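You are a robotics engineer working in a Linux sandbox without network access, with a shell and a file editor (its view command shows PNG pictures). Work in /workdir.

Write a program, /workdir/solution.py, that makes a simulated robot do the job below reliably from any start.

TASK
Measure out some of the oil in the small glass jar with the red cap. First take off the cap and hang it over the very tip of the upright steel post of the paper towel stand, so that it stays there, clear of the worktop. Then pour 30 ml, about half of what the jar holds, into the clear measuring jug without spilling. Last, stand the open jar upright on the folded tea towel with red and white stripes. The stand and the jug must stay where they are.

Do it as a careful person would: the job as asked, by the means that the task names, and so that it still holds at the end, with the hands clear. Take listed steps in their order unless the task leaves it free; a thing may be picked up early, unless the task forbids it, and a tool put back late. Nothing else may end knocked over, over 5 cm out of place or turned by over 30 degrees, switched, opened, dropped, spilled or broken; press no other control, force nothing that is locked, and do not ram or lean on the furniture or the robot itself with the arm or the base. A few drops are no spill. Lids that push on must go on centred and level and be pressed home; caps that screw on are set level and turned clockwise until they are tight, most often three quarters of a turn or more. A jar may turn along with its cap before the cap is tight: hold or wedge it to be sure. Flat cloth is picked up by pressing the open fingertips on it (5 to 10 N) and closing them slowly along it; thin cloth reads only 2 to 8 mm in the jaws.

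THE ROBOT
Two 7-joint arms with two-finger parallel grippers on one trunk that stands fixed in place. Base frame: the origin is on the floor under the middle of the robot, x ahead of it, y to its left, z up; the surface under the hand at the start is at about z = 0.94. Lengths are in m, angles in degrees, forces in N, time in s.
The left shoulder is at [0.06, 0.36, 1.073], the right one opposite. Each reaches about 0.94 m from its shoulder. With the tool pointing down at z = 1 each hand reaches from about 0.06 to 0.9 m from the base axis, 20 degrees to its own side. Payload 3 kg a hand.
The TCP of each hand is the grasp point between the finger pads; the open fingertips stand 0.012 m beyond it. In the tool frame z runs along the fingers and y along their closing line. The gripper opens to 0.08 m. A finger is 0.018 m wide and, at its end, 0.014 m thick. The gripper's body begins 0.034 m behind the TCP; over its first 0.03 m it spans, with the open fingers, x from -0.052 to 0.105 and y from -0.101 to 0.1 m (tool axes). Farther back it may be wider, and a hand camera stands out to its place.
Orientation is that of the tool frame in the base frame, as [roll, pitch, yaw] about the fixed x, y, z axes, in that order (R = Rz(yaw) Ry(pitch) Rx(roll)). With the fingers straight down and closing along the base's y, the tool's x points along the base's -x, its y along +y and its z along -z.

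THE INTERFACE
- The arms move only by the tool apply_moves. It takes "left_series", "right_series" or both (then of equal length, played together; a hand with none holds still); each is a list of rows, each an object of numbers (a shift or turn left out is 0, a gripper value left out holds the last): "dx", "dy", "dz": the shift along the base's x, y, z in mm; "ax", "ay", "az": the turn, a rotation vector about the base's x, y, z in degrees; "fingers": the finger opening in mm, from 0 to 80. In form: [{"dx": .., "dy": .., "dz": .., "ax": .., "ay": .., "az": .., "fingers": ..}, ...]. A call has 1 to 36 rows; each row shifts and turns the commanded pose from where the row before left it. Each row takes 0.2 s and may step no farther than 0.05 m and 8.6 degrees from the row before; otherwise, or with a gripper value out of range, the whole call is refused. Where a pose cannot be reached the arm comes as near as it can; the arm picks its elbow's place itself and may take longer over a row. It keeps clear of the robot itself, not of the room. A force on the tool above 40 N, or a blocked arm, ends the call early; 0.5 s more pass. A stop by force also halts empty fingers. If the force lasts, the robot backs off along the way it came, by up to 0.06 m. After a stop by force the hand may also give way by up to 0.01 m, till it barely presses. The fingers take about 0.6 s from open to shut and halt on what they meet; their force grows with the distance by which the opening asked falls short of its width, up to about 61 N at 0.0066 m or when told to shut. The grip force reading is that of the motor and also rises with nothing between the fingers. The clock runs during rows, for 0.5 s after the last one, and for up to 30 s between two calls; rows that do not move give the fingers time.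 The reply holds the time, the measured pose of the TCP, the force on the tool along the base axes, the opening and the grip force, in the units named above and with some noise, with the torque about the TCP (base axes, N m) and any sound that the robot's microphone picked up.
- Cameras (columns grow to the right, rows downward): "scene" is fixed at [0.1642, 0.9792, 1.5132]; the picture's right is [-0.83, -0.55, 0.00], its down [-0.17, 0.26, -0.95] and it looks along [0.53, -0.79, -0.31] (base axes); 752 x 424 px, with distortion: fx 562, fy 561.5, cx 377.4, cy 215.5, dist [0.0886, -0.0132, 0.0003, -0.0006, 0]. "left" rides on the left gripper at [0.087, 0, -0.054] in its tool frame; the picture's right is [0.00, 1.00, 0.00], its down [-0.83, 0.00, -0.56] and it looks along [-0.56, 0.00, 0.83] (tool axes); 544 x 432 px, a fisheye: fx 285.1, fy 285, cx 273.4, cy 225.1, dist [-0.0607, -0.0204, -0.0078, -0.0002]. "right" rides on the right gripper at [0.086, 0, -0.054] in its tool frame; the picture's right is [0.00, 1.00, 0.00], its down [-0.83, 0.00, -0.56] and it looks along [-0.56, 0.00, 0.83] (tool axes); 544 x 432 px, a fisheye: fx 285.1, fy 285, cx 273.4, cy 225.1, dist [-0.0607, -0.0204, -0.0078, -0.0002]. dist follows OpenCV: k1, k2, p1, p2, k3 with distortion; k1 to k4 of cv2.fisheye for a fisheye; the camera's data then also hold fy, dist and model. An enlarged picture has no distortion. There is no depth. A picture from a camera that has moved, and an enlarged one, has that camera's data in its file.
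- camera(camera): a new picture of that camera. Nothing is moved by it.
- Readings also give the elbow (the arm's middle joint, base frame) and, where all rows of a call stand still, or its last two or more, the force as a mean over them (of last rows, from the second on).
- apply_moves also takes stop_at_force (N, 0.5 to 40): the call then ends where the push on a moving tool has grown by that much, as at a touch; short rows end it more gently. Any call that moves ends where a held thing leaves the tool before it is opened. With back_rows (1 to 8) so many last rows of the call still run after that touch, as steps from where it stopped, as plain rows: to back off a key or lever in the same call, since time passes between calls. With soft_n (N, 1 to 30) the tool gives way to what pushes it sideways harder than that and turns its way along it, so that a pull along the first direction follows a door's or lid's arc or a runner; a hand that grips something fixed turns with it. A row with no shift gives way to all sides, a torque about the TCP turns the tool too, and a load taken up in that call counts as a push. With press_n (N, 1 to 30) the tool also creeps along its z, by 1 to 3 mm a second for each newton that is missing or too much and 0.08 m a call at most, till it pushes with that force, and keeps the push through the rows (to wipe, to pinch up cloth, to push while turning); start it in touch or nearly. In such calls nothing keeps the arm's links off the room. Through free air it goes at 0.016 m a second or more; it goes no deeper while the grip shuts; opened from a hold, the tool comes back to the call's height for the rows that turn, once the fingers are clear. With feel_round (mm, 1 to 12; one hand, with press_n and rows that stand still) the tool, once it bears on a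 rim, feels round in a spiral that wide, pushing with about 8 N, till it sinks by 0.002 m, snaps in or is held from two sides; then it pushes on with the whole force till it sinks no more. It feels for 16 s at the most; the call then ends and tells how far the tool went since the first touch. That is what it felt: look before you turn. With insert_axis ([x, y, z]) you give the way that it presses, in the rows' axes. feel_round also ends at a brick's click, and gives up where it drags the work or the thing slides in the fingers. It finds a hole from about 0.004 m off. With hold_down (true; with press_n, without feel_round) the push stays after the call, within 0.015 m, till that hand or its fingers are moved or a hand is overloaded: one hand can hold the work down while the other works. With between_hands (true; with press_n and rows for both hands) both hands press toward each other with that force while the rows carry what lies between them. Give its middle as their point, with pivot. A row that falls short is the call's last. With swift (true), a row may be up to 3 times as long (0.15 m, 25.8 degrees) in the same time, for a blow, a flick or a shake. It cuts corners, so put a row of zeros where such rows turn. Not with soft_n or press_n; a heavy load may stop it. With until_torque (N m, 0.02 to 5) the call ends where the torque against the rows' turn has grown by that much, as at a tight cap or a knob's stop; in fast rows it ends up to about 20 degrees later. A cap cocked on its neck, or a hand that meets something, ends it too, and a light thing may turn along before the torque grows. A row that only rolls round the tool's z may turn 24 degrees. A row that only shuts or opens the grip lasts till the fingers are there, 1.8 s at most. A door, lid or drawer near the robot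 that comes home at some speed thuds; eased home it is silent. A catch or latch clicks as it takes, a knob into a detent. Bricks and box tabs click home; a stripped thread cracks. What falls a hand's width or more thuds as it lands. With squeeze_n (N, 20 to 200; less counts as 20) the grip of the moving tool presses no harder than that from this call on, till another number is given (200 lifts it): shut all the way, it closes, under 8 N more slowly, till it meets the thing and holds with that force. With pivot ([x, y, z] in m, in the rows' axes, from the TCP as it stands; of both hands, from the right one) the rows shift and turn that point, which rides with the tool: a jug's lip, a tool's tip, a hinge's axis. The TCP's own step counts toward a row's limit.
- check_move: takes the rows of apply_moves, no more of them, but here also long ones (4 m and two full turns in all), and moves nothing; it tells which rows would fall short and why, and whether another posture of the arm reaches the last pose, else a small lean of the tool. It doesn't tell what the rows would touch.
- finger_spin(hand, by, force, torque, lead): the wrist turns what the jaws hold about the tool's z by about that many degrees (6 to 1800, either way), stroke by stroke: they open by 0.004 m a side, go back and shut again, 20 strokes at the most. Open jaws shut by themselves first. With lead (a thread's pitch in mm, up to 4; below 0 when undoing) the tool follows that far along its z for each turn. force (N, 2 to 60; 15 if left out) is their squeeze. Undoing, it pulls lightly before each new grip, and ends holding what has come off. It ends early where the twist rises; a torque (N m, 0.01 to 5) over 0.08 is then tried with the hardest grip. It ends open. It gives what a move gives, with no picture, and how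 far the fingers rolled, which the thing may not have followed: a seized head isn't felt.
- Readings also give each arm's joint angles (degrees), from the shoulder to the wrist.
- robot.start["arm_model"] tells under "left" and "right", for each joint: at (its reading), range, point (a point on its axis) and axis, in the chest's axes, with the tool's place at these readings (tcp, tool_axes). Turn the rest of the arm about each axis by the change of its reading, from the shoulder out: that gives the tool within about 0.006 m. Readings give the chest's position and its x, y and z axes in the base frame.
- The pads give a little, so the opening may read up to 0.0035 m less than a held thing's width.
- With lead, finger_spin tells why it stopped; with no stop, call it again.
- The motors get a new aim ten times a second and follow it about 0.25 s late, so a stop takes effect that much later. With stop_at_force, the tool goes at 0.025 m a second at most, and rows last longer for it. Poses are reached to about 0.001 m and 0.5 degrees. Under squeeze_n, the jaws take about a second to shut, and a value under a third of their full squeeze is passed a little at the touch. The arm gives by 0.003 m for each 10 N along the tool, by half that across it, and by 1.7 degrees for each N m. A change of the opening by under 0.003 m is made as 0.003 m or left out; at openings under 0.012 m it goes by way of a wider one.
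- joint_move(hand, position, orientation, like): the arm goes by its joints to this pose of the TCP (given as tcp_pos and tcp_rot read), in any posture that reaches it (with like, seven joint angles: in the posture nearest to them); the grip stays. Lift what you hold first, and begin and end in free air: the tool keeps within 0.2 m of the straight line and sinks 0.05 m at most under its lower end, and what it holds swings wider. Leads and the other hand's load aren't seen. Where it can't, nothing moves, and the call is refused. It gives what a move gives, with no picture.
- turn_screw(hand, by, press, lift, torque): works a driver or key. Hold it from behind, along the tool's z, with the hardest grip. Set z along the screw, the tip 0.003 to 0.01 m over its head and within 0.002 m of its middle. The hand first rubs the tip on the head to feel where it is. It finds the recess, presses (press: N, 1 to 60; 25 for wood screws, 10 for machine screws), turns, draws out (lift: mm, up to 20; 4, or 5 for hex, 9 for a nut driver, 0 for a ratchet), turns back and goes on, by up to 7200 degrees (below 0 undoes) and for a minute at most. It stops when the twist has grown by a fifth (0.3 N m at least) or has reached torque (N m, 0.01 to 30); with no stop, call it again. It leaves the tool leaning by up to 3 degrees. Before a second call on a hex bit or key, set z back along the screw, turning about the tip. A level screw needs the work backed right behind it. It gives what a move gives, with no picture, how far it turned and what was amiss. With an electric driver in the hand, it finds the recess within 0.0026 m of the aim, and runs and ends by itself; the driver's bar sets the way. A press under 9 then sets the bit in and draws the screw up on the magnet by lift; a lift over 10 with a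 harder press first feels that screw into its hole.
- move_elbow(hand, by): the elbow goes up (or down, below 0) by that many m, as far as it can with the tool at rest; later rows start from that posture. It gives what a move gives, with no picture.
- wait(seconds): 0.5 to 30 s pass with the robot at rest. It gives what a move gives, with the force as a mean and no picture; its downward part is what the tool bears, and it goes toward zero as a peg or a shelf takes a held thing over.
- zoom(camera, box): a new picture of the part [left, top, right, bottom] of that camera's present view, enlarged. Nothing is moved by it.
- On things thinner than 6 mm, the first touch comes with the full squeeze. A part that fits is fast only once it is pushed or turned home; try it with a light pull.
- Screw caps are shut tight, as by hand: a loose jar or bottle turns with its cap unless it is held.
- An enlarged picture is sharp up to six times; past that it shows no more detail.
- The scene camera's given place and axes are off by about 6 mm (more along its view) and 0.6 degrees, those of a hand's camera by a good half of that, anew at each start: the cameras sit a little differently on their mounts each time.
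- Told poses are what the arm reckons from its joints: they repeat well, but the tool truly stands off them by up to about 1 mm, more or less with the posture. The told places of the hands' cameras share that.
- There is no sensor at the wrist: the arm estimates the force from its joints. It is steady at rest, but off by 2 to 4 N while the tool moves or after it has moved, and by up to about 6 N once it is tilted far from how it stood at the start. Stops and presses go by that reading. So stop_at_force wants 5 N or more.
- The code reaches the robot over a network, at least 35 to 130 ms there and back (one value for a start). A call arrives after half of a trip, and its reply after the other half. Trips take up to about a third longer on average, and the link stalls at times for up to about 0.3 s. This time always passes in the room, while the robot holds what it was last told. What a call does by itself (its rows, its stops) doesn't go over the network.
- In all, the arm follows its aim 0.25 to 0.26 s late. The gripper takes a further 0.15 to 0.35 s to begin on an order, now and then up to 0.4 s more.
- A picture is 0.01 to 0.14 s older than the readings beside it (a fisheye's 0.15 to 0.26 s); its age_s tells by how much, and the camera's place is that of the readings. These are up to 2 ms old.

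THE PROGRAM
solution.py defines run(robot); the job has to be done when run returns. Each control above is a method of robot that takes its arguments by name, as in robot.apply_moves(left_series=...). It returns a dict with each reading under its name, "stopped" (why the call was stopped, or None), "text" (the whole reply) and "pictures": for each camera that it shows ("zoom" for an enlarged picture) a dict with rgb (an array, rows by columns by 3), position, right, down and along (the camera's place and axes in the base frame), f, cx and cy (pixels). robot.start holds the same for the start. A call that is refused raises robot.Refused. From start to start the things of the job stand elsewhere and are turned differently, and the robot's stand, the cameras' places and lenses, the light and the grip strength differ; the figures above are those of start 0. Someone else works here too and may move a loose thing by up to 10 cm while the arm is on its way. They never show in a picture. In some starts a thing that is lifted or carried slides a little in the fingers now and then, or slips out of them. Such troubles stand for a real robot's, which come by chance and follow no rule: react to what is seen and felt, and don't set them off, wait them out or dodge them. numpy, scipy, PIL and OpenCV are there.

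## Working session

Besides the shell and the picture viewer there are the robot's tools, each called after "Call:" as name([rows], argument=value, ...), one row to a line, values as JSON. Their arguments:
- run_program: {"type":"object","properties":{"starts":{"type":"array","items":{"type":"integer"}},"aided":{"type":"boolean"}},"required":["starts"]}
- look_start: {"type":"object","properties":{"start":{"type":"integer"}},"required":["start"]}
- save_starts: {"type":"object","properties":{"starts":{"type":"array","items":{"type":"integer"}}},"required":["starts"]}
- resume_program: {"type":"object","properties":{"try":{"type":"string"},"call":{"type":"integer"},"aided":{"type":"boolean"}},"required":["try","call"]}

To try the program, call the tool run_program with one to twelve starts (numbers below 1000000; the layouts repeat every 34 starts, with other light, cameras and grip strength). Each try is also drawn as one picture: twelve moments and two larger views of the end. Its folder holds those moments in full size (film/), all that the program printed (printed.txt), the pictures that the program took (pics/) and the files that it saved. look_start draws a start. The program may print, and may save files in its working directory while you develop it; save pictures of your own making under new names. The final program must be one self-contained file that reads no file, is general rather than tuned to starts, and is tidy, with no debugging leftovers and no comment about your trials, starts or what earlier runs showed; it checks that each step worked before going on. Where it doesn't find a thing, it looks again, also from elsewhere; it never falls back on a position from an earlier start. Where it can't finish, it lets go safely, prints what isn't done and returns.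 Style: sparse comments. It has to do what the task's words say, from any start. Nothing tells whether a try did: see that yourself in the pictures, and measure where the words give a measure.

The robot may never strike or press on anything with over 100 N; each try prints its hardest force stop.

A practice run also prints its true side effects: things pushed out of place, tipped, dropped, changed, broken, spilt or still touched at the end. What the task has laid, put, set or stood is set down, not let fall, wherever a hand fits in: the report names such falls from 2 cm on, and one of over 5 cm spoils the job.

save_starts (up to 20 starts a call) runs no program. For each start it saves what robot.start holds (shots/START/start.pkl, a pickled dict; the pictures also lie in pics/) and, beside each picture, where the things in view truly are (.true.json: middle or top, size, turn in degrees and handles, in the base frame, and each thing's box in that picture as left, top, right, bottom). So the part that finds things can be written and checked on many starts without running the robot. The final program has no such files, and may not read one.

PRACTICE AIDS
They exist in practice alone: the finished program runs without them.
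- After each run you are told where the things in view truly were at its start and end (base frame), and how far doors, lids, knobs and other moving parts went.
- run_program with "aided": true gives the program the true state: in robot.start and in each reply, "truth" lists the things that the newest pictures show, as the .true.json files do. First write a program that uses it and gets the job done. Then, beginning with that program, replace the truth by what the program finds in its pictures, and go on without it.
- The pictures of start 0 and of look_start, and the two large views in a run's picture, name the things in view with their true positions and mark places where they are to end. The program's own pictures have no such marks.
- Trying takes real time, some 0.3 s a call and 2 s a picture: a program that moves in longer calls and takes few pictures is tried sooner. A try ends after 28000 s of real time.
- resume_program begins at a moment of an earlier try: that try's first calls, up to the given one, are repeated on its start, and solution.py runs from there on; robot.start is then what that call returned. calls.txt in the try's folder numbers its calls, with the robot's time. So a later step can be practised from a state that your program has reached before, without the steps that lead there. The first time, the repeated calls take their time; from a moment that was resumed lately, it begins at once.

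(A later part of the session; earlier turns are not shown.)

```bash
cd /workdir; cat > lay.py <<'E'
import json,pickle,numpy as np
for s in range(40):
    T={}
    for c in ['scene','left','right']:
        for t in json.load(open(f'shots/{s}/pics/000_{c}.true.json'))['things']:
            T.setdefault(t['name'],t); T[t['name']].setdefault('cams',[]).append(c[0])
    d=pickle.load(open(f'shots/{s}/start.pkl','rb'))
    print(s, 'L',d['left_tcp_pos'],'R',d['right_tcp_pos'], 'cam',d['pictures']['scene']['position'])
    for n,t in T.items():
        print('    ',n,t['centre'],t['size'],t['yaw'],t['foot_top_z'],t.get('handles',''),''.join(t['cams']))
E
python3 lay.py
```

```text
0 L [0.4275, 0.2296, 1.413] R [0.4065, -0.0623, 1.3736] cam [0.1642 0.9792 1.5132]
     spice jar [0.558, 0.074, 0.991] [0.046, 0.046, 0.103] 145.0 [0.94, 1.043]  slr
     lid [0.558, 0.074, 1.037] [0.039, 0.039, 0.018] 145.0 [1.028, 1.046]  slr
     paper towel stand [0.634, -0.161, 1.097] [0.15, 0.15, 0.314] 150.0 [0.94, 1.254]  slr
     measuring jug [0.55, 0.274, 1.012] [0.173, 0.12, 0.145] -116.0 [0.94, 1.085] [[0.515, 0.201, 1.02]] slr
     folded tea towel [0.87, 0.37, 0.948] [0.166, 0.216, 0.017] 144.0 [0.94, 0.957]  slr
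1 L [0.3045, 0.1413, 1.4834] R [0.4567, -0.1638, 1.4052] cam [-0.0271 -1.066   1.506 ]
     spice jar [0.429, -0.02, 0.991] [0.046, 0.046, 0.103] -137.0 [0.94, 1.043]  slr
     lid [0.429, -0.02, 1.037] [0.039, 0.039, 0.018] -137.0 [1.028, 1.046]  slr
     paper towel stand [0.688, -0.049, 1.097] [0.15, 0.15, 0.314] 22.0 [0.94, 1.254]  slr
     measuring jug [0.534, 0.252, 1.012] [0.173, 0.12, 0.145] -65.0 [0.94, 1.085] [[0.569, 0.179, 1.02]] slr
     folded tea towel [0.87, 0.252, 0.948] [0.166, 0.216, 0.017] 4.0 [0.94, 0.957]  slr
2 L [0.4586, 0.1595, 1.3739] R [0.3775, -0.1616, 1.4308] cam [1.2716 0.6261 1.4763]
     spice jar [0.46, -0.099, 0.991] [0.046, 0.046, 0.103] -14.0 [0.94, 1.043]  slr
     lid [0.46, -0.099, 1.037] [0.039, 0.039, 0.018] -14.0 [1.028, 1.046]  slr
     paper towel stand [0.721, -0.168, 1.097] [0.15, 0.15, 0.314] 82.0 [0.94, 1.254]  slr
     measuring jug [0.475, 0.14, 1.012] [0.173, 0.12, 0.145] 115.0 [0.94, 1.085] [[0.441, 0.213, 1.02]] slr
     folded tea towel [0.847, 0.145, 0.948] [0.166, 0.216, 0.017] 92.0 [0.94, 0.957]  slr
3 L [0.3953, 0.1124, 1.4217] R [0.4491, -0.2494, 1.3741] cam [0.9089 0.91   1.4716]
     spice jar [0.533, -0.196, 0.991] [0.046, 0.046, 0.103] -66.0 [0.94, 1.043]  slr
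     lid [0.533, -0.196, 1.037] [0.039, 0.039, 0.018] -66.0 [1.028, 1.046]  slr
     paper towel stand [0.805, -0.069, 1.097] [0.15, 0.15, 0.314] 114.0 [0.94, 1.254]  slr
     measuring jug [0.646, 0.171, 1.012] [0.173, 0.12, 0.145] -87.0 [0.94, 1.085] [[0.65, 0.091, 1.02]] slr
     folded tea towel [0.905, 0.173, 0.948] [0.166, 0.216, 0.017] -179.0 [0.94, 0.957]  slr
     drinking glass [0.547, -0.48, 1.022] [0.074, 0.072, 0.115] 180.0 [0.964, 1.08]  slr
4 L [0.3893, 0.1323, 1.4239] R [0.2785, -0.1869, 1.502] cam [0.8096 0.8845 1.5384]
     spice jar [0.517, -0.116, 0.991] [0.046, 0.046, 0.103] -54.0 [0.94, 1.043]  slr
     lid [0.517, -0.116, 1.037] [0.039, 0.039, 0.018] -54.0 [1.028, 1.046]  slr
     paper towel stand [0.672, -0.192, 1.097] [0.15, 0.15, 0.314] 106.0 [0.94, 1.254]  slr
     measuring jug [0.571, 0.119, 1.012] [0.173, 0.12, 0.145] 29.0 [0.94, 1.085] [[0.641, 0.159, 1.02]] slr
     folded tea towel [0.9, 0.122, 0.948] [0.166, 0.216, 0.017] -103.0 [0.94, 0.957]  slr
5 L [0.315, 0.1165, 1.4635] R [0.3459, -0.2211, 1.471] cam [1.4384 0.4411 1.5079]
     spice jar [0.483, -0.245, 0.991] [0.046, 0.046, 0.103] 66.0 [0.94, 1.043]  slr
     lid [0.483, -0.245, 1.037] [0.039, 0.039, 0.018] 66.0 [1.028, 1.046]  slr
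     paper towel stand [0.662, 0.005, 1.097] [0.15, 0.15, 0.314] 14.0 [0.94, 1.254]  slr
     measuring jug [0.52, 0.245, 1.012] [0.173, 0.12, 0.145] -175.0 [0.94, 1.085] [[0.439, 0.238, 1.02]] slr
     folded tea towel [0.834, 0.254, 0.948] [0.166, 0.216, 0.017] -178.0 [0.94, 0.957]  slr
6 L [0.1845, 0.2806, 1.4842] R [0.3336, 0.0347, 1.3738] cam [-0.0981  1.391   1.5009]
     spice jar [0.543, 0.214, 0.991] [0.046, 0.046, 0.103] -39.0 [0.94, 1.043]  slr
     lid [0.543, 0.214, 1.037] [0.039, 0.039, 0.018] -39.0 [1.028, 1.046]  slr
     paper towel stand [0.621, 0.501, 1.097] [0.15, 0.15, 0.314] -154.0 [0.94, 1.254]  slr
     measuring jug [0.306, 0.588, 1.012] [0.173, 0.12, 0.145] 21.0 [0.94, 1.085] [[0.381, 0.617, 1.02]] slr
     folded tea towel [0.532, 0.88, 0.948] [0.166, 0.216, 0.017] 177.0 [0.94, 0.957]  slr
7 L [0.4689, 0.1243, 1.374] R [0.3066, -0.137, 1.4658] cam [1.5795 0.6205 1.4048]
     spice jar [0.483, -0.111, 0.991] [0.046, 0.046, 0.103] 26.0 [0.94, 1.043]  slr
     lid [0.483, -0.111, 1.037] [0.039, 0.039, 0.018] 26.0 [1.028, 1.046]  slr
     paper towel stand [0.839, -0.242, 1.097] [0.15, 0.15, 0.314] 85.0 [0.94, 1.254]  slr
     measuring jug [0.724, 0.116, 1.012] [0.173, 0.12, 0.145] -170.0 [0.94, 1.085] [[0.644, 0.102, 1.02]] slr
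     folded tea towel [0.961, 0.327, 0.948] [0.166, 0.216, 0.017] -150.0 [0.94, 0.957]  slr
8 L [0.3945, 0.1141, 1.417] R [0.4366, -0.2121, 1.4119] cam [0.6694 1.2779 1.7518]
     spice jar [0.441, -0.089, 0.991] [0.046, 0.046, 0.103] 45.0 [0.94, 1.043]  slr
     lid [0.441, -0.089, 1.037] [0.039, 0.039, 0.018] 45.0 [1.028, 1.046]  slr
     paper towel stand [0.671, -0.161, 1.097] [0.15, 0.15, 0.314] -81.0 [0.94, 1.254]  slr
     measuring jug [0.632, 0.228, 1.012] [0.173, 0.12, 0.145] -95.0 [0.94, 1.085] [[0.625, 0.148, 1.02]] slr
     folded tea towel [0.859, 0.184, 0.948] [0.166, 0.216, 0.017] 65.0 [0.94, 0.957]  slr
9 L [0.4523, 0.1759, 1.4004] R [0.3892, -0.1306, 1.4063] cam [1.0079 1.236  1.7794]
     spice jar [0.642, -0.063, 0.991] [0.046, 0.046, 0.103] -93.0 [0.94, 1.043]  slr
     lid [0.642, -0.063, 1.037] [0.039, 0.039, 0.018] -93.0 [1.028, 1.046]  slr
     paper towel stand [0.813, -0.215, 1.097] [0.15, 0.15, 0.314] -46.0 [0.94, 1.254]  slr
     measuring jug [0.665, 0.217, 1.012] [0.173, 0.12, 0.145] 12.0 [0.94, 1.085] [[0.744, 0.233, 1.02]] slr
     folded tea towel [0.963, 0.245, 0.948] [0.166, 0.216, 0.017] -20.0 [0.94, 0.957]  slr
10 L [0.4536, 0.2705, 1.4083] R [0.3297, -0.0636, 1.4604] cam [0.7257 1.0868 1.599 ]
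     spice jar [0.397, 0.062, 0.991] [0.046, 0.046, 0.103] -115.0 [0.94, 1.043]  slr
     lid [0.397, 0.062, 1.037] [0.039, 0.039, 0.018] -115.0 [1.028, 1.046]  slr
     paper towel stand [0.616, 0.0, 1.097] [0.15, 0.15, 0.314] 101.0 [0.94, 1.254]  slr
     measuring jug [0.59, 0.268, 1.012] [0.173, 0.12, 0.145] -161.0 [0.94, 1.085] [[0.514, 0.242, 1.02]] slr
     folded tea towel [0.844, 0.297, 0.948] [0.166, 0.216, 0.017] -29.0 [0.94, 0.957]  slr
11 L [0.4731, 0.2227, 1.4047] R [0.4657, -0.1363, 1.3739] cam [1.1844 0.8423 1.4696]
     spice jar [0.389, -0.003, 0.991] [0.046, 0.046, 0.103] -121.0 [0.94, 1.043]  slr
     lid [0.389, -0.003, 1.037] [0.039, 0.039, 0.018] -121.0 [1.028, 1.046]  slr
     paper towel stand [0.8, -0.186, 1.097] [0.15, 0.15, 0.314] -149.0 [0.94, 1.254]  slr
     measuring jug [0.585, 0.212, 1.012] [0.173, 0.12, 0.145] 101.0 [0.94, 1.085] [[0.57, 0.291, 1.02]] slr
     folded tea towel [0.829, 0.25, 0.948] [0.166, 0.216, 0.017] 47.0 [0.94, 0.957]  slr
12 L [0.2875, 0.1737, 1.4962] R [0.4626, -0.1452, 1.3741] cam [0.0788 0.885  1.5477]
     spice jar [0.556, -0.006, 0.991] [0.046, 0.046, 0.103] -117.0 [0.94, 1.043]  slr
     lid [0.556, -0.006, 1.037] [0.039, 0.039, 0.018] -117.0 [1.028, 1.046]  slr
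     paper towel stand [0.733, -0.202, 1.097] [0.15, 0.15, 0.314] -51.0 [0.94, 1.254]  slr
     measuring jug [0.653, 0.138, 1.012] [0.173, 0.12, 0.145] -21.0 [0.94, 1.085] [[0.727, 0.109, 1.02]] slr
     folded tea towel [0.899, 0.334, 0.948] [0.166, 0.216, 0.017] 16.0 [0.94, 0.957]  slr
13 L [0.3088, 0.1313, 1.4713] R [0.3077, -0.1345, 1.4754] cam [0.8846 0.9702 1.6098]
     spice jar [0.509, -0.075, 0.991] [0.046, 0.046, 0.103] 65.0 [0.94, 1.043]  slr
     lid [0.509, -0.075, 1.037] [0.039, 0.039, 0.018] 65.0 [1.028, 1.046]  slr
     paper towel stand [0.785, 0.01, 1.097] [0.15, 0.15, 0.314] -89.0 [0.94, 1.254]  slr
     measuring jug [0.587, 0.139, 1.012] [0.173, 0.12, 0.145] -48.0 [0.94, 1.085] [[0.64, 0.079, 1.02]] slr
     folded tea towel [0.957, 0.217, 0.948] [0.166, 0.216, 0.017] -5.0 [0.94, 0.957]  slr
14 L [0.3325, 0.0522, 1.4483] R [0.5059, -0.2941, 1.3955] cam [1.2784 0.8916 1.3773]
     spice jar [0.556, -0.219, 0.991] [0.046, 0.046, 0.103] 135.0 [0.94, 1.043]  slr
     lid [0.556, -0.219, 1.037] [0.039, 0.039, 0.018] 135.0 [1.028, 1.046]  slr
     paper towel stand [0.718, -0.165, 1.097] [0.15, 0.15, 0.314] -96.0 [0.94, 1.254]  slr
     measuring jug [0.525, 0.083, 1.012] [0.173, 0.12, 0.145] 79.0 [0.94, 1.085] [[0.541, 0.162, 1.02]] slr
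     folded tea towel [0.95, 0.264, 0.948] [0.166, 0.216, 0.017] -142.0 [0.94, 0.957]  slr
     drinking glass [0.447, -0.48, 1.022] [0.074, 0.072, 0.115] 180.0 [0.964, 1.08]  slr
15 L [0.459, 0.2895, 1.4118] R [0.4719, -0.1115, 1.3741] cam [0.1783 1.0027 1.5218]
     spice jar [0.463, 0.0, 0.991] [0.046, 0.046, 0.103] 5.0 [0.94, 1.043]  slr
     lid [0.463, 0.0, 1.037] [0.039, 0.039, 0.018] 5.0 [1.028, 1.046]  slr
     paper towel stand [0.636, 0.025, 1.097] [0.15, 0.15, 0.314] -111.0 [0.94, 1.254]  slr
     measuring jug [0.591, 0.236, 1.012] [0.173, 0.12, 0.145] 38.0 [0.94, 1.085] [[0.654, 0.285, 1.02]] slr
     folded tea towel [0.867, 0.291, 0.948] [0.166, 0.216, 0.017] -130.0 [0.94, 0.957]  slr
16 L [0.4655, 0.1365, 1.3737] R [0.3955, -0.2796, 1.4421] cam [0.9309 1.0175 1.3979]
     spice jar [0.597, -0.275, 0.991] [0.046, 0.046, 0.103] 144.0 [0.94, 1.043]  slr
     lid [0.597, -0.275, 1.037] [0.039, 0.039, 0.018] 144.0 [1.028, 1.046]  slr
     paper towel stand [0.821, -0.234, 1.097] [0.15, 0.15, 0.314] -2.0 [0.94, 1.254]  slr
     measuring jug [0.589, 0.151, 1.012] [0.173, 0.12, 0.145] -104.0 [0.94, 1.085] [[0.57, 0.073, 1.02]] slr
     folded tea towel [0.96, 0.265, 0.948] [0.166, 0.216, 0.017] -70.0 [0.94, 0.957]  slr
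17 L [0.381, 0.1528, 1.435] R [0.4366, -0.2121, 1.4037] cam [ 0.0173 -0.8641  1.4276]
     spice jar [0.372, -0.088, 0.991] [0.046, 0.046, 0.103] -129.0 [0.94, 1.043]  slr
     lid [0.372, -0.088, 1.037] [0.039, 0.039, 0.018] -129.0 [1.028, 1.046]  slr
     paper towel stand [0.776, -0.249, 1.097] [0.15, 0.15, 0.314] -174.0 [0.94, 1.254]  slr
     measuring jug [0.548, 0.214, 1.012] [0.173, 0.12, 0.145] -131.0 [0.94, 1.085] [[0.495, 0.153, 1.02]] slr
     folded tea towel [0.796, 0.313, 0.948] [0.166, 0.216, 0.017] -109.0 [0.94, 0.957]  slr
     drinking glass [0.447, -0.43, 1.022] [0.074, 0.072, 0.115] 180.0 [0.964, 1.08]  slr
18 L [0.434, 0.2178, 1.4316] R [0.3621, -0.1925, 1.4585] cam [ 0.1815 -0.6393  1.6325]
     spice jar [0.576, -0.144, 0.991] [0.046, 0.046, 0.103] 115.0 [0.94, 1.043]  slr
     lid [0.576, -0.144, 1.037] [0.039, 0.039, 0.018] 115.0 [1.028, 1.046]  slr
     paper towel stand [0.829, -0.043, 1.097] [0.15, 0.15, 0.314] 6.0 [0.94, 1.254]  slr
     measuring jug [0.726, 0.298, 1.012] [0.173, 0.12, 0.145] -71.0 [0.94, 1.085] [[0.752, 0.222, 1.02]] slr
     folded tea towel [0.978, 0.268, 0.948] [0.166, 0.216, 0.017] 113.0 [0.94, 0.957]  slr
19 L [0.3342, 0.4413, 1.4293] R [0.336, 0.0009, 1.3738] cam [ 0.7866 -0.5796  1.5261]
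     spice jar [0.532, 0.021, 0.991] [0.046, 0.046, 0.103] -10.0 [0.94, 1.043]  slr
     lid [0.532, 0.021, 1.037] [0.039, 0.039, 0.018] -10.0 [1.028, 1.046]  slr
     paper towel stand [0.598, 0.406, 1.097] [0.15, 0.15, 0.314] 129.0 [0.94, 1.254]  slr
     measuring jug [0.388, 0.489, 1.012] [0.173, 0.12, 0.145] 118.0 [0.94, 1.085] [[0.35, 0.56, 1.02]] slr
     folded tea towel [0.486, 0.791, 0.948] [0.166, 0.216, 0.017] 96.0 [0.94, 0.957]  slr
20 L [0.322, 0.0957, 1.4496] R [0.4819, -0.2759, 1.4018] cam [0.1382 0.9542 1.4632]
     spice jar [0.495, -0.2, 0.991] [0.046, 0.046, 0.103] 87.0 [0.94, 1.043]  slr
     lid [0.495, -0.2, 1.037] [0.039, 0.039, 0.018] 87.0 [1.028, 1.046]  slr
     paper towel stand [0.774, -0.198, 1.097] [0.15, 0.15, 0.314] -76.0 [0.94, 1.254]  slr
     measuring jug [0.573, 0.219, 1.012] [0.173, 0.12, 0.145] 119.0 [0.94, 1.085] [[0.534, 0.289, 1.02]] slr
     folded tea towel [0.894, 0.316, 0.948] [0.166, 0.216, 0.017] -109.0 [0.94, 0.957]  slr
     drinking glass [0.497, -0.38, 1.022] [0.074, 0.072, 0.115] 180.0 [0.964, 1.08]  ssllrr
21 L [0.3793, 0.1577, 1.4182] R [0.4573, -0.1615, 1.3742] cam [0.0203 0.8478 1.3815]
     spice jar [0.526, -0.02, 0.991] [0.046, 0.046, 0.103] 56.0 [0.94, 1.043]  slr
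     lid [0.526, -0.02, 1.037] [0.039, 0.039, 0.018] 56.0 [1.028, 1.046]  slr
     paper towel stand [0.694, -0.122, 1.097] [0.15, 0.15, 0.314] 65.0 [0.94, 1.254]  slr
     measuring jug [0.63, 0.202, 1.012] [0.173, 0.12, 0.145] -121.0 [0.94, 1.085] [[0.589, 0.133, 1.02]] slr
     folded tea towel [0.926, 0.284, 0.948] [0.166, 0.216, 0.017] -105.0 [0.94, 0.957]  slr
22 L [0.4053, 0.0653, 1.3741] R [0.4162, -0.321, 1.4303] cam [1.3375 0.6515 1.607 ]
     spice jar [0.52, -0.251, 0.991] [0.046, 0.046, 0.103] -157.0 [0.94, 1.043]  slr
     lid [0.52, -0.251, 1.037] [0.039, 0.039, 0.018] -157.0 [1.028, 1.046]  slr
     paper towel stand [0.736, -0.065, 1.097] [0.15, 0.15, 0.314] -16.0 [0.94, 1.254]  slr
     measuring jug [0.544, 0.157, 1.012] [0.173, 0.12, 0.145] 80.0 [0.94, 1.085] [[0.558, 0.236, 1.02]] slr
     folded tea towel [0.842, 0.255, 0.948] [0.166, 0.216, 0.017] 132.0 [0.94, 0.957]  slr
     drinking glass [0.447, -0.48, 1.022] [0.074, 0.072, 0.115] 180.0 [0.964, 1.08]  slr
23 L [0.3019, 0.1466, 1.4725] R [0.3239, -0.0885, 1.4456] cam [ 0.7447 -0.8379  1.419 ]
     spice jar [0.483, 0.026, 0.991] [0.046, 0.046, 0.103] -93.0 [0.94, 1.043]  slr
     lid [0.483, 0.026, 1.037] [0.039, 0.039, 0.018] -93.0 [1.028, 1.046]  slr
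     paper towel stand [0.792, -0.054, 1.097] [0.15, 0.15, 0.314] 133.0 [0.94, 1.254]  slr
     measuring jug [0.686, 0.167, 1.012] [0.173, 0.12, 0.145] 86.0 [0.94, 1.085] [[0.692, 0.247, 1.02]] slr
     folded tea towel [0.883, 0.314, 0.948] [0.166, 0.216, 0.017] -95.0 [0.94, 0.957]  slr
24 L [0.3065, 0.1383, 1.4863] R [0.3128, -0.1246, 1.4821] cam [1.2407 0.8782 1.6413]
     spice jar [0.482, -0.079, 0.991] [0.046, 0.046, 0.103] 96.0 [0.94, 1.043]  slr
     lid [0.482, -0.079, 1.037] [0.039, 0.039, 0.018] 96.0 [1.028, 1.046]  slr
     paper towel stand [0.786, -0.054, 1.097] [0.15, 0.15, 0.314] -11.0 [0.94, 1.254]  slr
     measuring jug [0.59, 0.233, 1.012] [0.173, 0.12, 0.145] 62.0 [0.94, 1.085] [[0.627, 0.304, 1.02]] slr
     folded tea towel [0.95, 0.303, 0.948] [0.166, 0.216, 0.017] 117.0 [0.94, 0.957]  slr
25 L [0.3272, 0.0764, 1.4566] R [0.406, -0.2643, 1.4491] cam [1.1489 0.9485 1.5368]
     spice jar [0.493, -0.22, 0.991] [0.046, 0.046, 0.103] -109.0 [0.94, 1.043]  slr
     lid [0.493, -0.22, 1.037] [0.039, 0.039, 0.018] -109.0 [1.028, 1.046]  slr
     paper towel stand [0.703, -0.165, 1.097] [0.15, 0.15, 0.314] 102.0 [0.94, 1.254]  slr
     measuring jug [0.633, 0.324, 1.012] [0.173, 0.12, 0.145] -75.0 [0.94, 1.085] [[0.654, 0.246, 1.02]] slr
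     folded tea towel [0.899, 0.317, 0.948] [0.166, 0.216, 0.017] -146.0 [0.94, 0.957]  slr
26 L [0.3209, 0.0998, 1.4593] R [0.4453, -0.194, 1.3732] cam [0.8471 0.9962 1.5457]
     spice jar [0.563, -0.153, 0.991] [0.046, 0.046, 0.103] 23.0 [0.94, 1.043]  slr
     lid [0.563, -0.153, 1.037] [0.039, 0.039, 0.018] 23.0 [1.028, 1.046]  slr
     paper towel stand [0.742, -0.059, 1.097] [0.15, 0.15, 0.314] 26.0 [0.94, 1.254]  slr
     measuring jug [0.598, 0.171, 1.012] [0.173, 0.12, 0.145] -101.0 [0.94, 1.085] [[0.584, 0.092, 1.02]] slr
     folded tea towel [0.705, 0.397, 0.948] [0.166, 0.216, 0.017] 179.0 [0.94, 0.957]  slr
     drinking glass [0.497, -0.38, 1.022] [0.074, 0.072, 0.115] 180.0 [0.964, 1.08]  slr
27 L [0.373, 0.1707, 1.4456] R [0.3039, -0.1429, 1.4829] cam [-0.0077 -1.0381  1.6114]
     spice jar [0.543, -0.053, 0.991] [0.046, 0.046, 0.103] 169.0 [0.94, 1.043]  slr
     lid [0.543, -0.053, 1.037] [0.039, 0.039, 0.018] 169.0 [1.028, 1.046]  slr
     paper towel stand [0.762, -0.133, 1.097] [0.15, 0.15, 0.314] -125.0 [0.94, 1.254]  slr
     measuring jug [0.584, 0.165, 1.012] [0.173, 0.12, 0.145] -40.0 [0.94, 1.085] [[0.646, 0.113, 1.02]] slr
     folded tea towel [0.923, 0.24, 0.948] [0.166, 0.216, 0.017] -149.0 [0.94, 0.957]  slr
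28 L [0.4682, 0.1299, 1.3742] R [0.3499, -0.2145, 1.4675] cam [1.4118 0.5718 1.6536]
     spice jar [0.383, -0.262, 0.991] [0.046, 0.046, 0.103] -129.0 [0.94, 1.043]  slr
     lid [0.383, -0.262, 1.037] [0.039, 0.039, 0.018] -129.0 [1.028, 1.046]  slr
     paper towel stand [0.689, -0.23, 1.097] [0.15, 0.15, 0.314] 46.0 [0.94, 1.254]  slr
     measuring jug [0.596, 0.211, 1.012] [0.173, 0.12, 0.145] -10.0 [0.94, 1.085] [[0.676, 0.197, 1.02]] slr
     folded tea towel [0.908, 0.277, 0.948] [0.166, 0.216, 0.017] -102.0 [0.94, 0.957]  slr
29 L [0.3257, 0.0832, 1.4652] R [0.3677, -0.1823, 1.4554] cam [1.4584 0.694  1.5364]
     spice jar [0.498, -0.224, 0.991] [0.046, 0.046, 0.103] 100.0 [0.94, 1.043]  slr
     lid [0.498, -0.224, 1.037] [0.039, 0.039, 0.018] 100.0 [1.028, 1.046]  slr
     paper towel stand [0.836, -0.132, 1.097] [0.15, 0.15, 0.314] -11.0 [0.94, 1.254]  slr
     measuring jug [0.665, 0.295, 1.012] [0.173, 0.12, 0.145] 76.0 [0.94, 1.085] [[0.684, 0.373, 1.02]] slr
     folded tea towel [0.956, 0.283, 0.948] [0.166, 0.216, 0.017] -120.0 [0.94, 0.957]  slr
30 L [0.3108, 0.1269, 1.4759] R [0.3544, -0.2065, 1.4576] cam [1.3181 0.7989 1.4827]
     spice jar [0.63, -0.121, 0.991] [0.046, 0.046, 0.103] -92.0 [0.94, 1.043]  slr
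     lid [0.63, -0.121, 1.037] [0.039, 0.039, 0.018] -92.0 [1.028, 1.046]  slr
     paper towel stand [0.782, -0.264, 1.097] [0.15, 0.15, 0.314] -87.0 [0.94, 1.254]  slr
     measuring jug [0.583, 0.257, 1.012] [0.173, 0.12, 0.145] -105.0 [0.94, 1.085] [[0.562, 0.179, 1.02]] slr
     folded tea towel [0.938, 0.239, 0.948] [0.166, 0.216, 0.017] -51.0 [0.94, 0.957]  slr
31 L [0.4581, 0.1604, 1.3953] R [0.4196, -0.2447, 1.4172] cam [1.0223 1.6727 1.8561]
     spice jar [0.651, -0.229, 0.991] [0.046, 0.046, 0.103] -86.0 [0.94, 1.043]  slr
     lid [0.651, -0.229, 1.037] [0.039, 0.039, 0.018] -86.0 [1.028, 1.046]  slr
     paper towel stand [0.825, -0.123, 1.097] [0.15, 0.15, 0.314] -117.0 [0.94, 1.254]  slr
     measuring jug [0.676, 0.251, 1.012] [0.173, 0.12, 0.145] 58.0 [0.94, 1.085] [[0.719, 0.319, 1.02]] slr
     folded tea towel [0.965, 0.257, 0.948] [0.166, 0.216, 0.017] -49.0 [0.94, 0.957]  slr
32 L [0.3185, 0.1064, 1.4529] R [0.2815, -0.1834, 1.4841] cam [0.7997 0.917  1.4825]
     spice jar [0.718, -0.264, 0.991] [0.046, 0.046, 0.103] 135.0 [0.94, 1.043]  slr
     lid [0.718, -0.264, 1.037] [0.039, 0.039, 0.018] 135.0 [1.028, 1.046]  slr
     paper towel stand [0.892, -0.011, 1.097] [0.15, 0.15, 0.314] -69.0 [0.94, 1.254]  slr
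     measuring jug [0.623, -0.056, 1.012] [0.173, 0.12, 0.145] -66.0 [0.94, 1.085] [[0.655, -0.13, 1.02]] slr
     folded tea towel [0.737, 0.258, 0.948] [0.166, 0.216, 0.017] -156.0 [0.94, 0.957]  slr
33 L [0.2994, 0.1528, 1.4787] R [0.3104, -0.1285, 1.4825] cam [0.9395 1.1142 1.4618]
     spice jar [0.685, -0.083, 0.991] [0.046, 0.046, 0.103] -179.0 [0.94, 1.043]  slr
     lid [0.685, -0.083, 1.037] [0.039, 0.039, 0.018] -179.0 [1.028, 1.046]  slr
     paper towel stand [0.821, -0.065, 1.097] [0.15, 0.15, 0.314] 116.0 [0.94, 1.254]  slr
     measuring jug [0.649, 0.185, 1.012] [0.173, 0.12, 0.145] 111.0 [0.94, 1.085] [[0.62, 0.26, 1.02]] slr
     folded tea towel [0.983, 0.325, 0.948] [0.166, 0.216, 0.017] 119.0 [0.94, 0.957]  slr
34 L [0.2832, 0.1805, 1.4826] R [0.3207, -0.099, 1.4652] cam [1.2421 1.3297 1.5549]
     spice jar [0.558, 0.074, 0.991] [0.046, 0.046, 0.103] 145.0 [0.94, 1.043]  slr
     lid [0.558, 0.074, 1.037] [0.039, 0.039, 0.018] 145.0 [1.028, 1.046]  slr
     paper towel stand [0.634, -0.161, 1.097] [0.15, 0.15, 0.314] 150.0 [0.94, 1.254]  slr
     measuring jug [0.55, 0.274, 1.012] [0.173, 0.12, 0.145] -116.0 [0.94, 1.085] [[0.515, 0.201, 1.02]] slr
     folded tea towel [0.87, 0.37, 0.948] [0.166, 0.216, 0.017] 144.0 [0.94, 0.957]  slr
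35 L [0.4418, 0.2002, 1.402] R [0.3863, -0.1394, 1.4196] cam [1.2247 0.7748 1.5497]
     spice jar [0.429, -0.02, 0.991] [0.046, 0.046, 0.103] -137.0 [0.94, 1.043]  slr
     lid [0.429, -0.02, 1.037] [0.039, 0.039, 0.018] -137.0 [1.028, 1.046]  slr
     paper towel stand [0.688, -0.049, 1.097] [0.15, 0.15, 0.314] 22.0 [0.94, 1.254]  slr
     measuring jug [0.534, 0.252, 1.012] [0.173, 0.12, 0.145] -65.0 [0.94, 1.085] [[0.569, 0.179, 1.02]] slr
     folded tea towel [0.87, 0.252, 0.948] [0.166, 0.216, 0.017] 4.0 [0.94, 0.957]  slr
36 L [0.3183, 0.1091, 1.439] R [0.4473, -0.1875, 1.4171] cam [1.1403 0.7347 1.5038]
     spice jar [0.46, -0.099, 0.991] [0.046, 0.046, 0.103] -14.0 [0.94, 1.043]  slr
     lid [0.46, -0.099, 1.037] [0.039, 0.039, 0.018] -14.0 [1.028, 1.046]  slr
     paper towel stand [0.721, -0.168, 1.097] [0.15, 0.15, 0.314] 82.0 [0.94, 1.254]  slr
     measuring jug [0.475, 0.14, 1.012] [0.173, 0.12, 0.145] 115.0 [0.94, 1.085] [[0.441, 0.213, 1.02]] slr
     folded tea towel [0.847, 0.145, 0.948] [0.166, 0.216, 0.017] 92.0 [0.94, 0.957]  slr
37 L [0.3206, 0.1009, 1.4396] R [0.3399, -0.2301, 1.4631] cam [1.107  0.8095 1.5251]
     spice jar [0.533, -0.196, 0.991] [0.046, 0.046, 0.103] -66.0 [0.94, 1.043]  slr
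     lid [0.533, -0.196, 1.037] [0.039, 0.039, 0.018] -66.0 [1.028, 1.046]  slr
     paper towel stand [0.805, -0.069, 1.097] [0.15, 0.15, 0.314] 115.0 [0.94, 1.254]  slr
     measuring jug [0.646, 0.171, 1.012] [0.173, 0.12, 0.145] -87.0 [0.94, 1.085] [[0.65, 0.091, 1.02]] slr
     folded tea towel [0.905, 0.173, 0.948] [0.166, 0.216, 0.017] -179.0 [0.94, 0.957]  slr
38 L [0.3098, 0.1282, 1.464] R [0.4183, -0.2456, 1.4391] cam [1.4411 0.9948 1.5179]
     spice jar [0.517, -0.116, 0.991] [0.046, 0.046, 0.103] -54.0 [0.94, 1.043]  slr
     lid [0.517, -0.116, 1.037] [0.039, 0.039, 0.018] -54.0 [1.028, 1.046]  slr
     paper towel stand [0.672, -0.192, 1.097] [0.15, 0.15, 0.314] 106.0 [0.94, 1.254]  slr
     measuring jug [0.571, 0.119, 1.012] [0.173, 0.12, 0.145] 29.0 [0.94, 1.085] [[0.641, 0.159, 1.02]] slr
     folded tea towel [0.9, 0.122, 0.948] [0.166, 0.216, 0.017] -103.0 [0.94, 0.957]  slr
39 L [0.4025, 0.08, 1.3741] R [0.5256, -0.2386, 1.3738] cam [1.4983 0.9646 1.5343]
     spice jar [0.483, -0.245, 0.991] [0.046, 0.046, 0.103] 66.0 [0.94, 1.043]  slr
     lid [0.483, -0.245, 1.037] [0.039, 0.039, 0.018] 66.0 [1.028, 1.046]  slr
     paper towel stand [0.662, 0.005, 1.097] [0.15, 0.15, 0.314] 14.0 [0.94, 1.254]  slr
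     measuring jug [0.519, 0.245, 1.012] [0.173, 0.12, 0.145] -175.0 [0.94, 1.085] [[0.439, 0.238, 1.02]] slr
     folded tea towel [0.834, 0.254, 0.948] [0.166, 0.216, 0.017] -178.0 [0.94, 0.957]  slr
     drinking glass [0.447, -0.43, 1.022] [0.074, 0.072, 0.115] 180.0 [0.964, 1.08]  slr
```

```bash
cd /workdir; mkdir -p v; cat > mont.py <<'E'
import sys,cv2,numpy as np,pickle
def mont(ims,cols,scale=1.0):
    ims=[cv2.resize(i,None,fx=scale,fy=scale,interpolation=cv2.INTER_AREA if scale<1 else cv2.INTER_CUBIC) for i in ims]
    h=max(i.shape[0] for i in ims); w=max(i.shape[1] for i in ims)
    rows=(len(ims)+cols-1)//cols
    o=np.zeros((rows*h,cols*w,3),np.uint8)
    for k,i in enumerate(ims):
        o[k//cols*h:k//cols*h+i.shape[0],k%cols*w:k%cols*w+i.shape[1]]=i
    return o
if __name__=='__main__':
    for cam in ['scene','left','right']:
        for b in range(0,36,12):
            ims=[]
            for s in range(b,b+12):
                i=cv2.imread(f'shots/{s}/pics/000_{cam}.png'); cv2.putText(i,str(s),(5,25),0,0.9,(0,255,255),2); ims.append(i)
            cv2.imwrite(f'v/{cam}_{b}.jpg',mont(ims,3 if cam=='scene' else 4,0.85),[1,92])
E
python3 mont.py
```

```text
(no output)
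```

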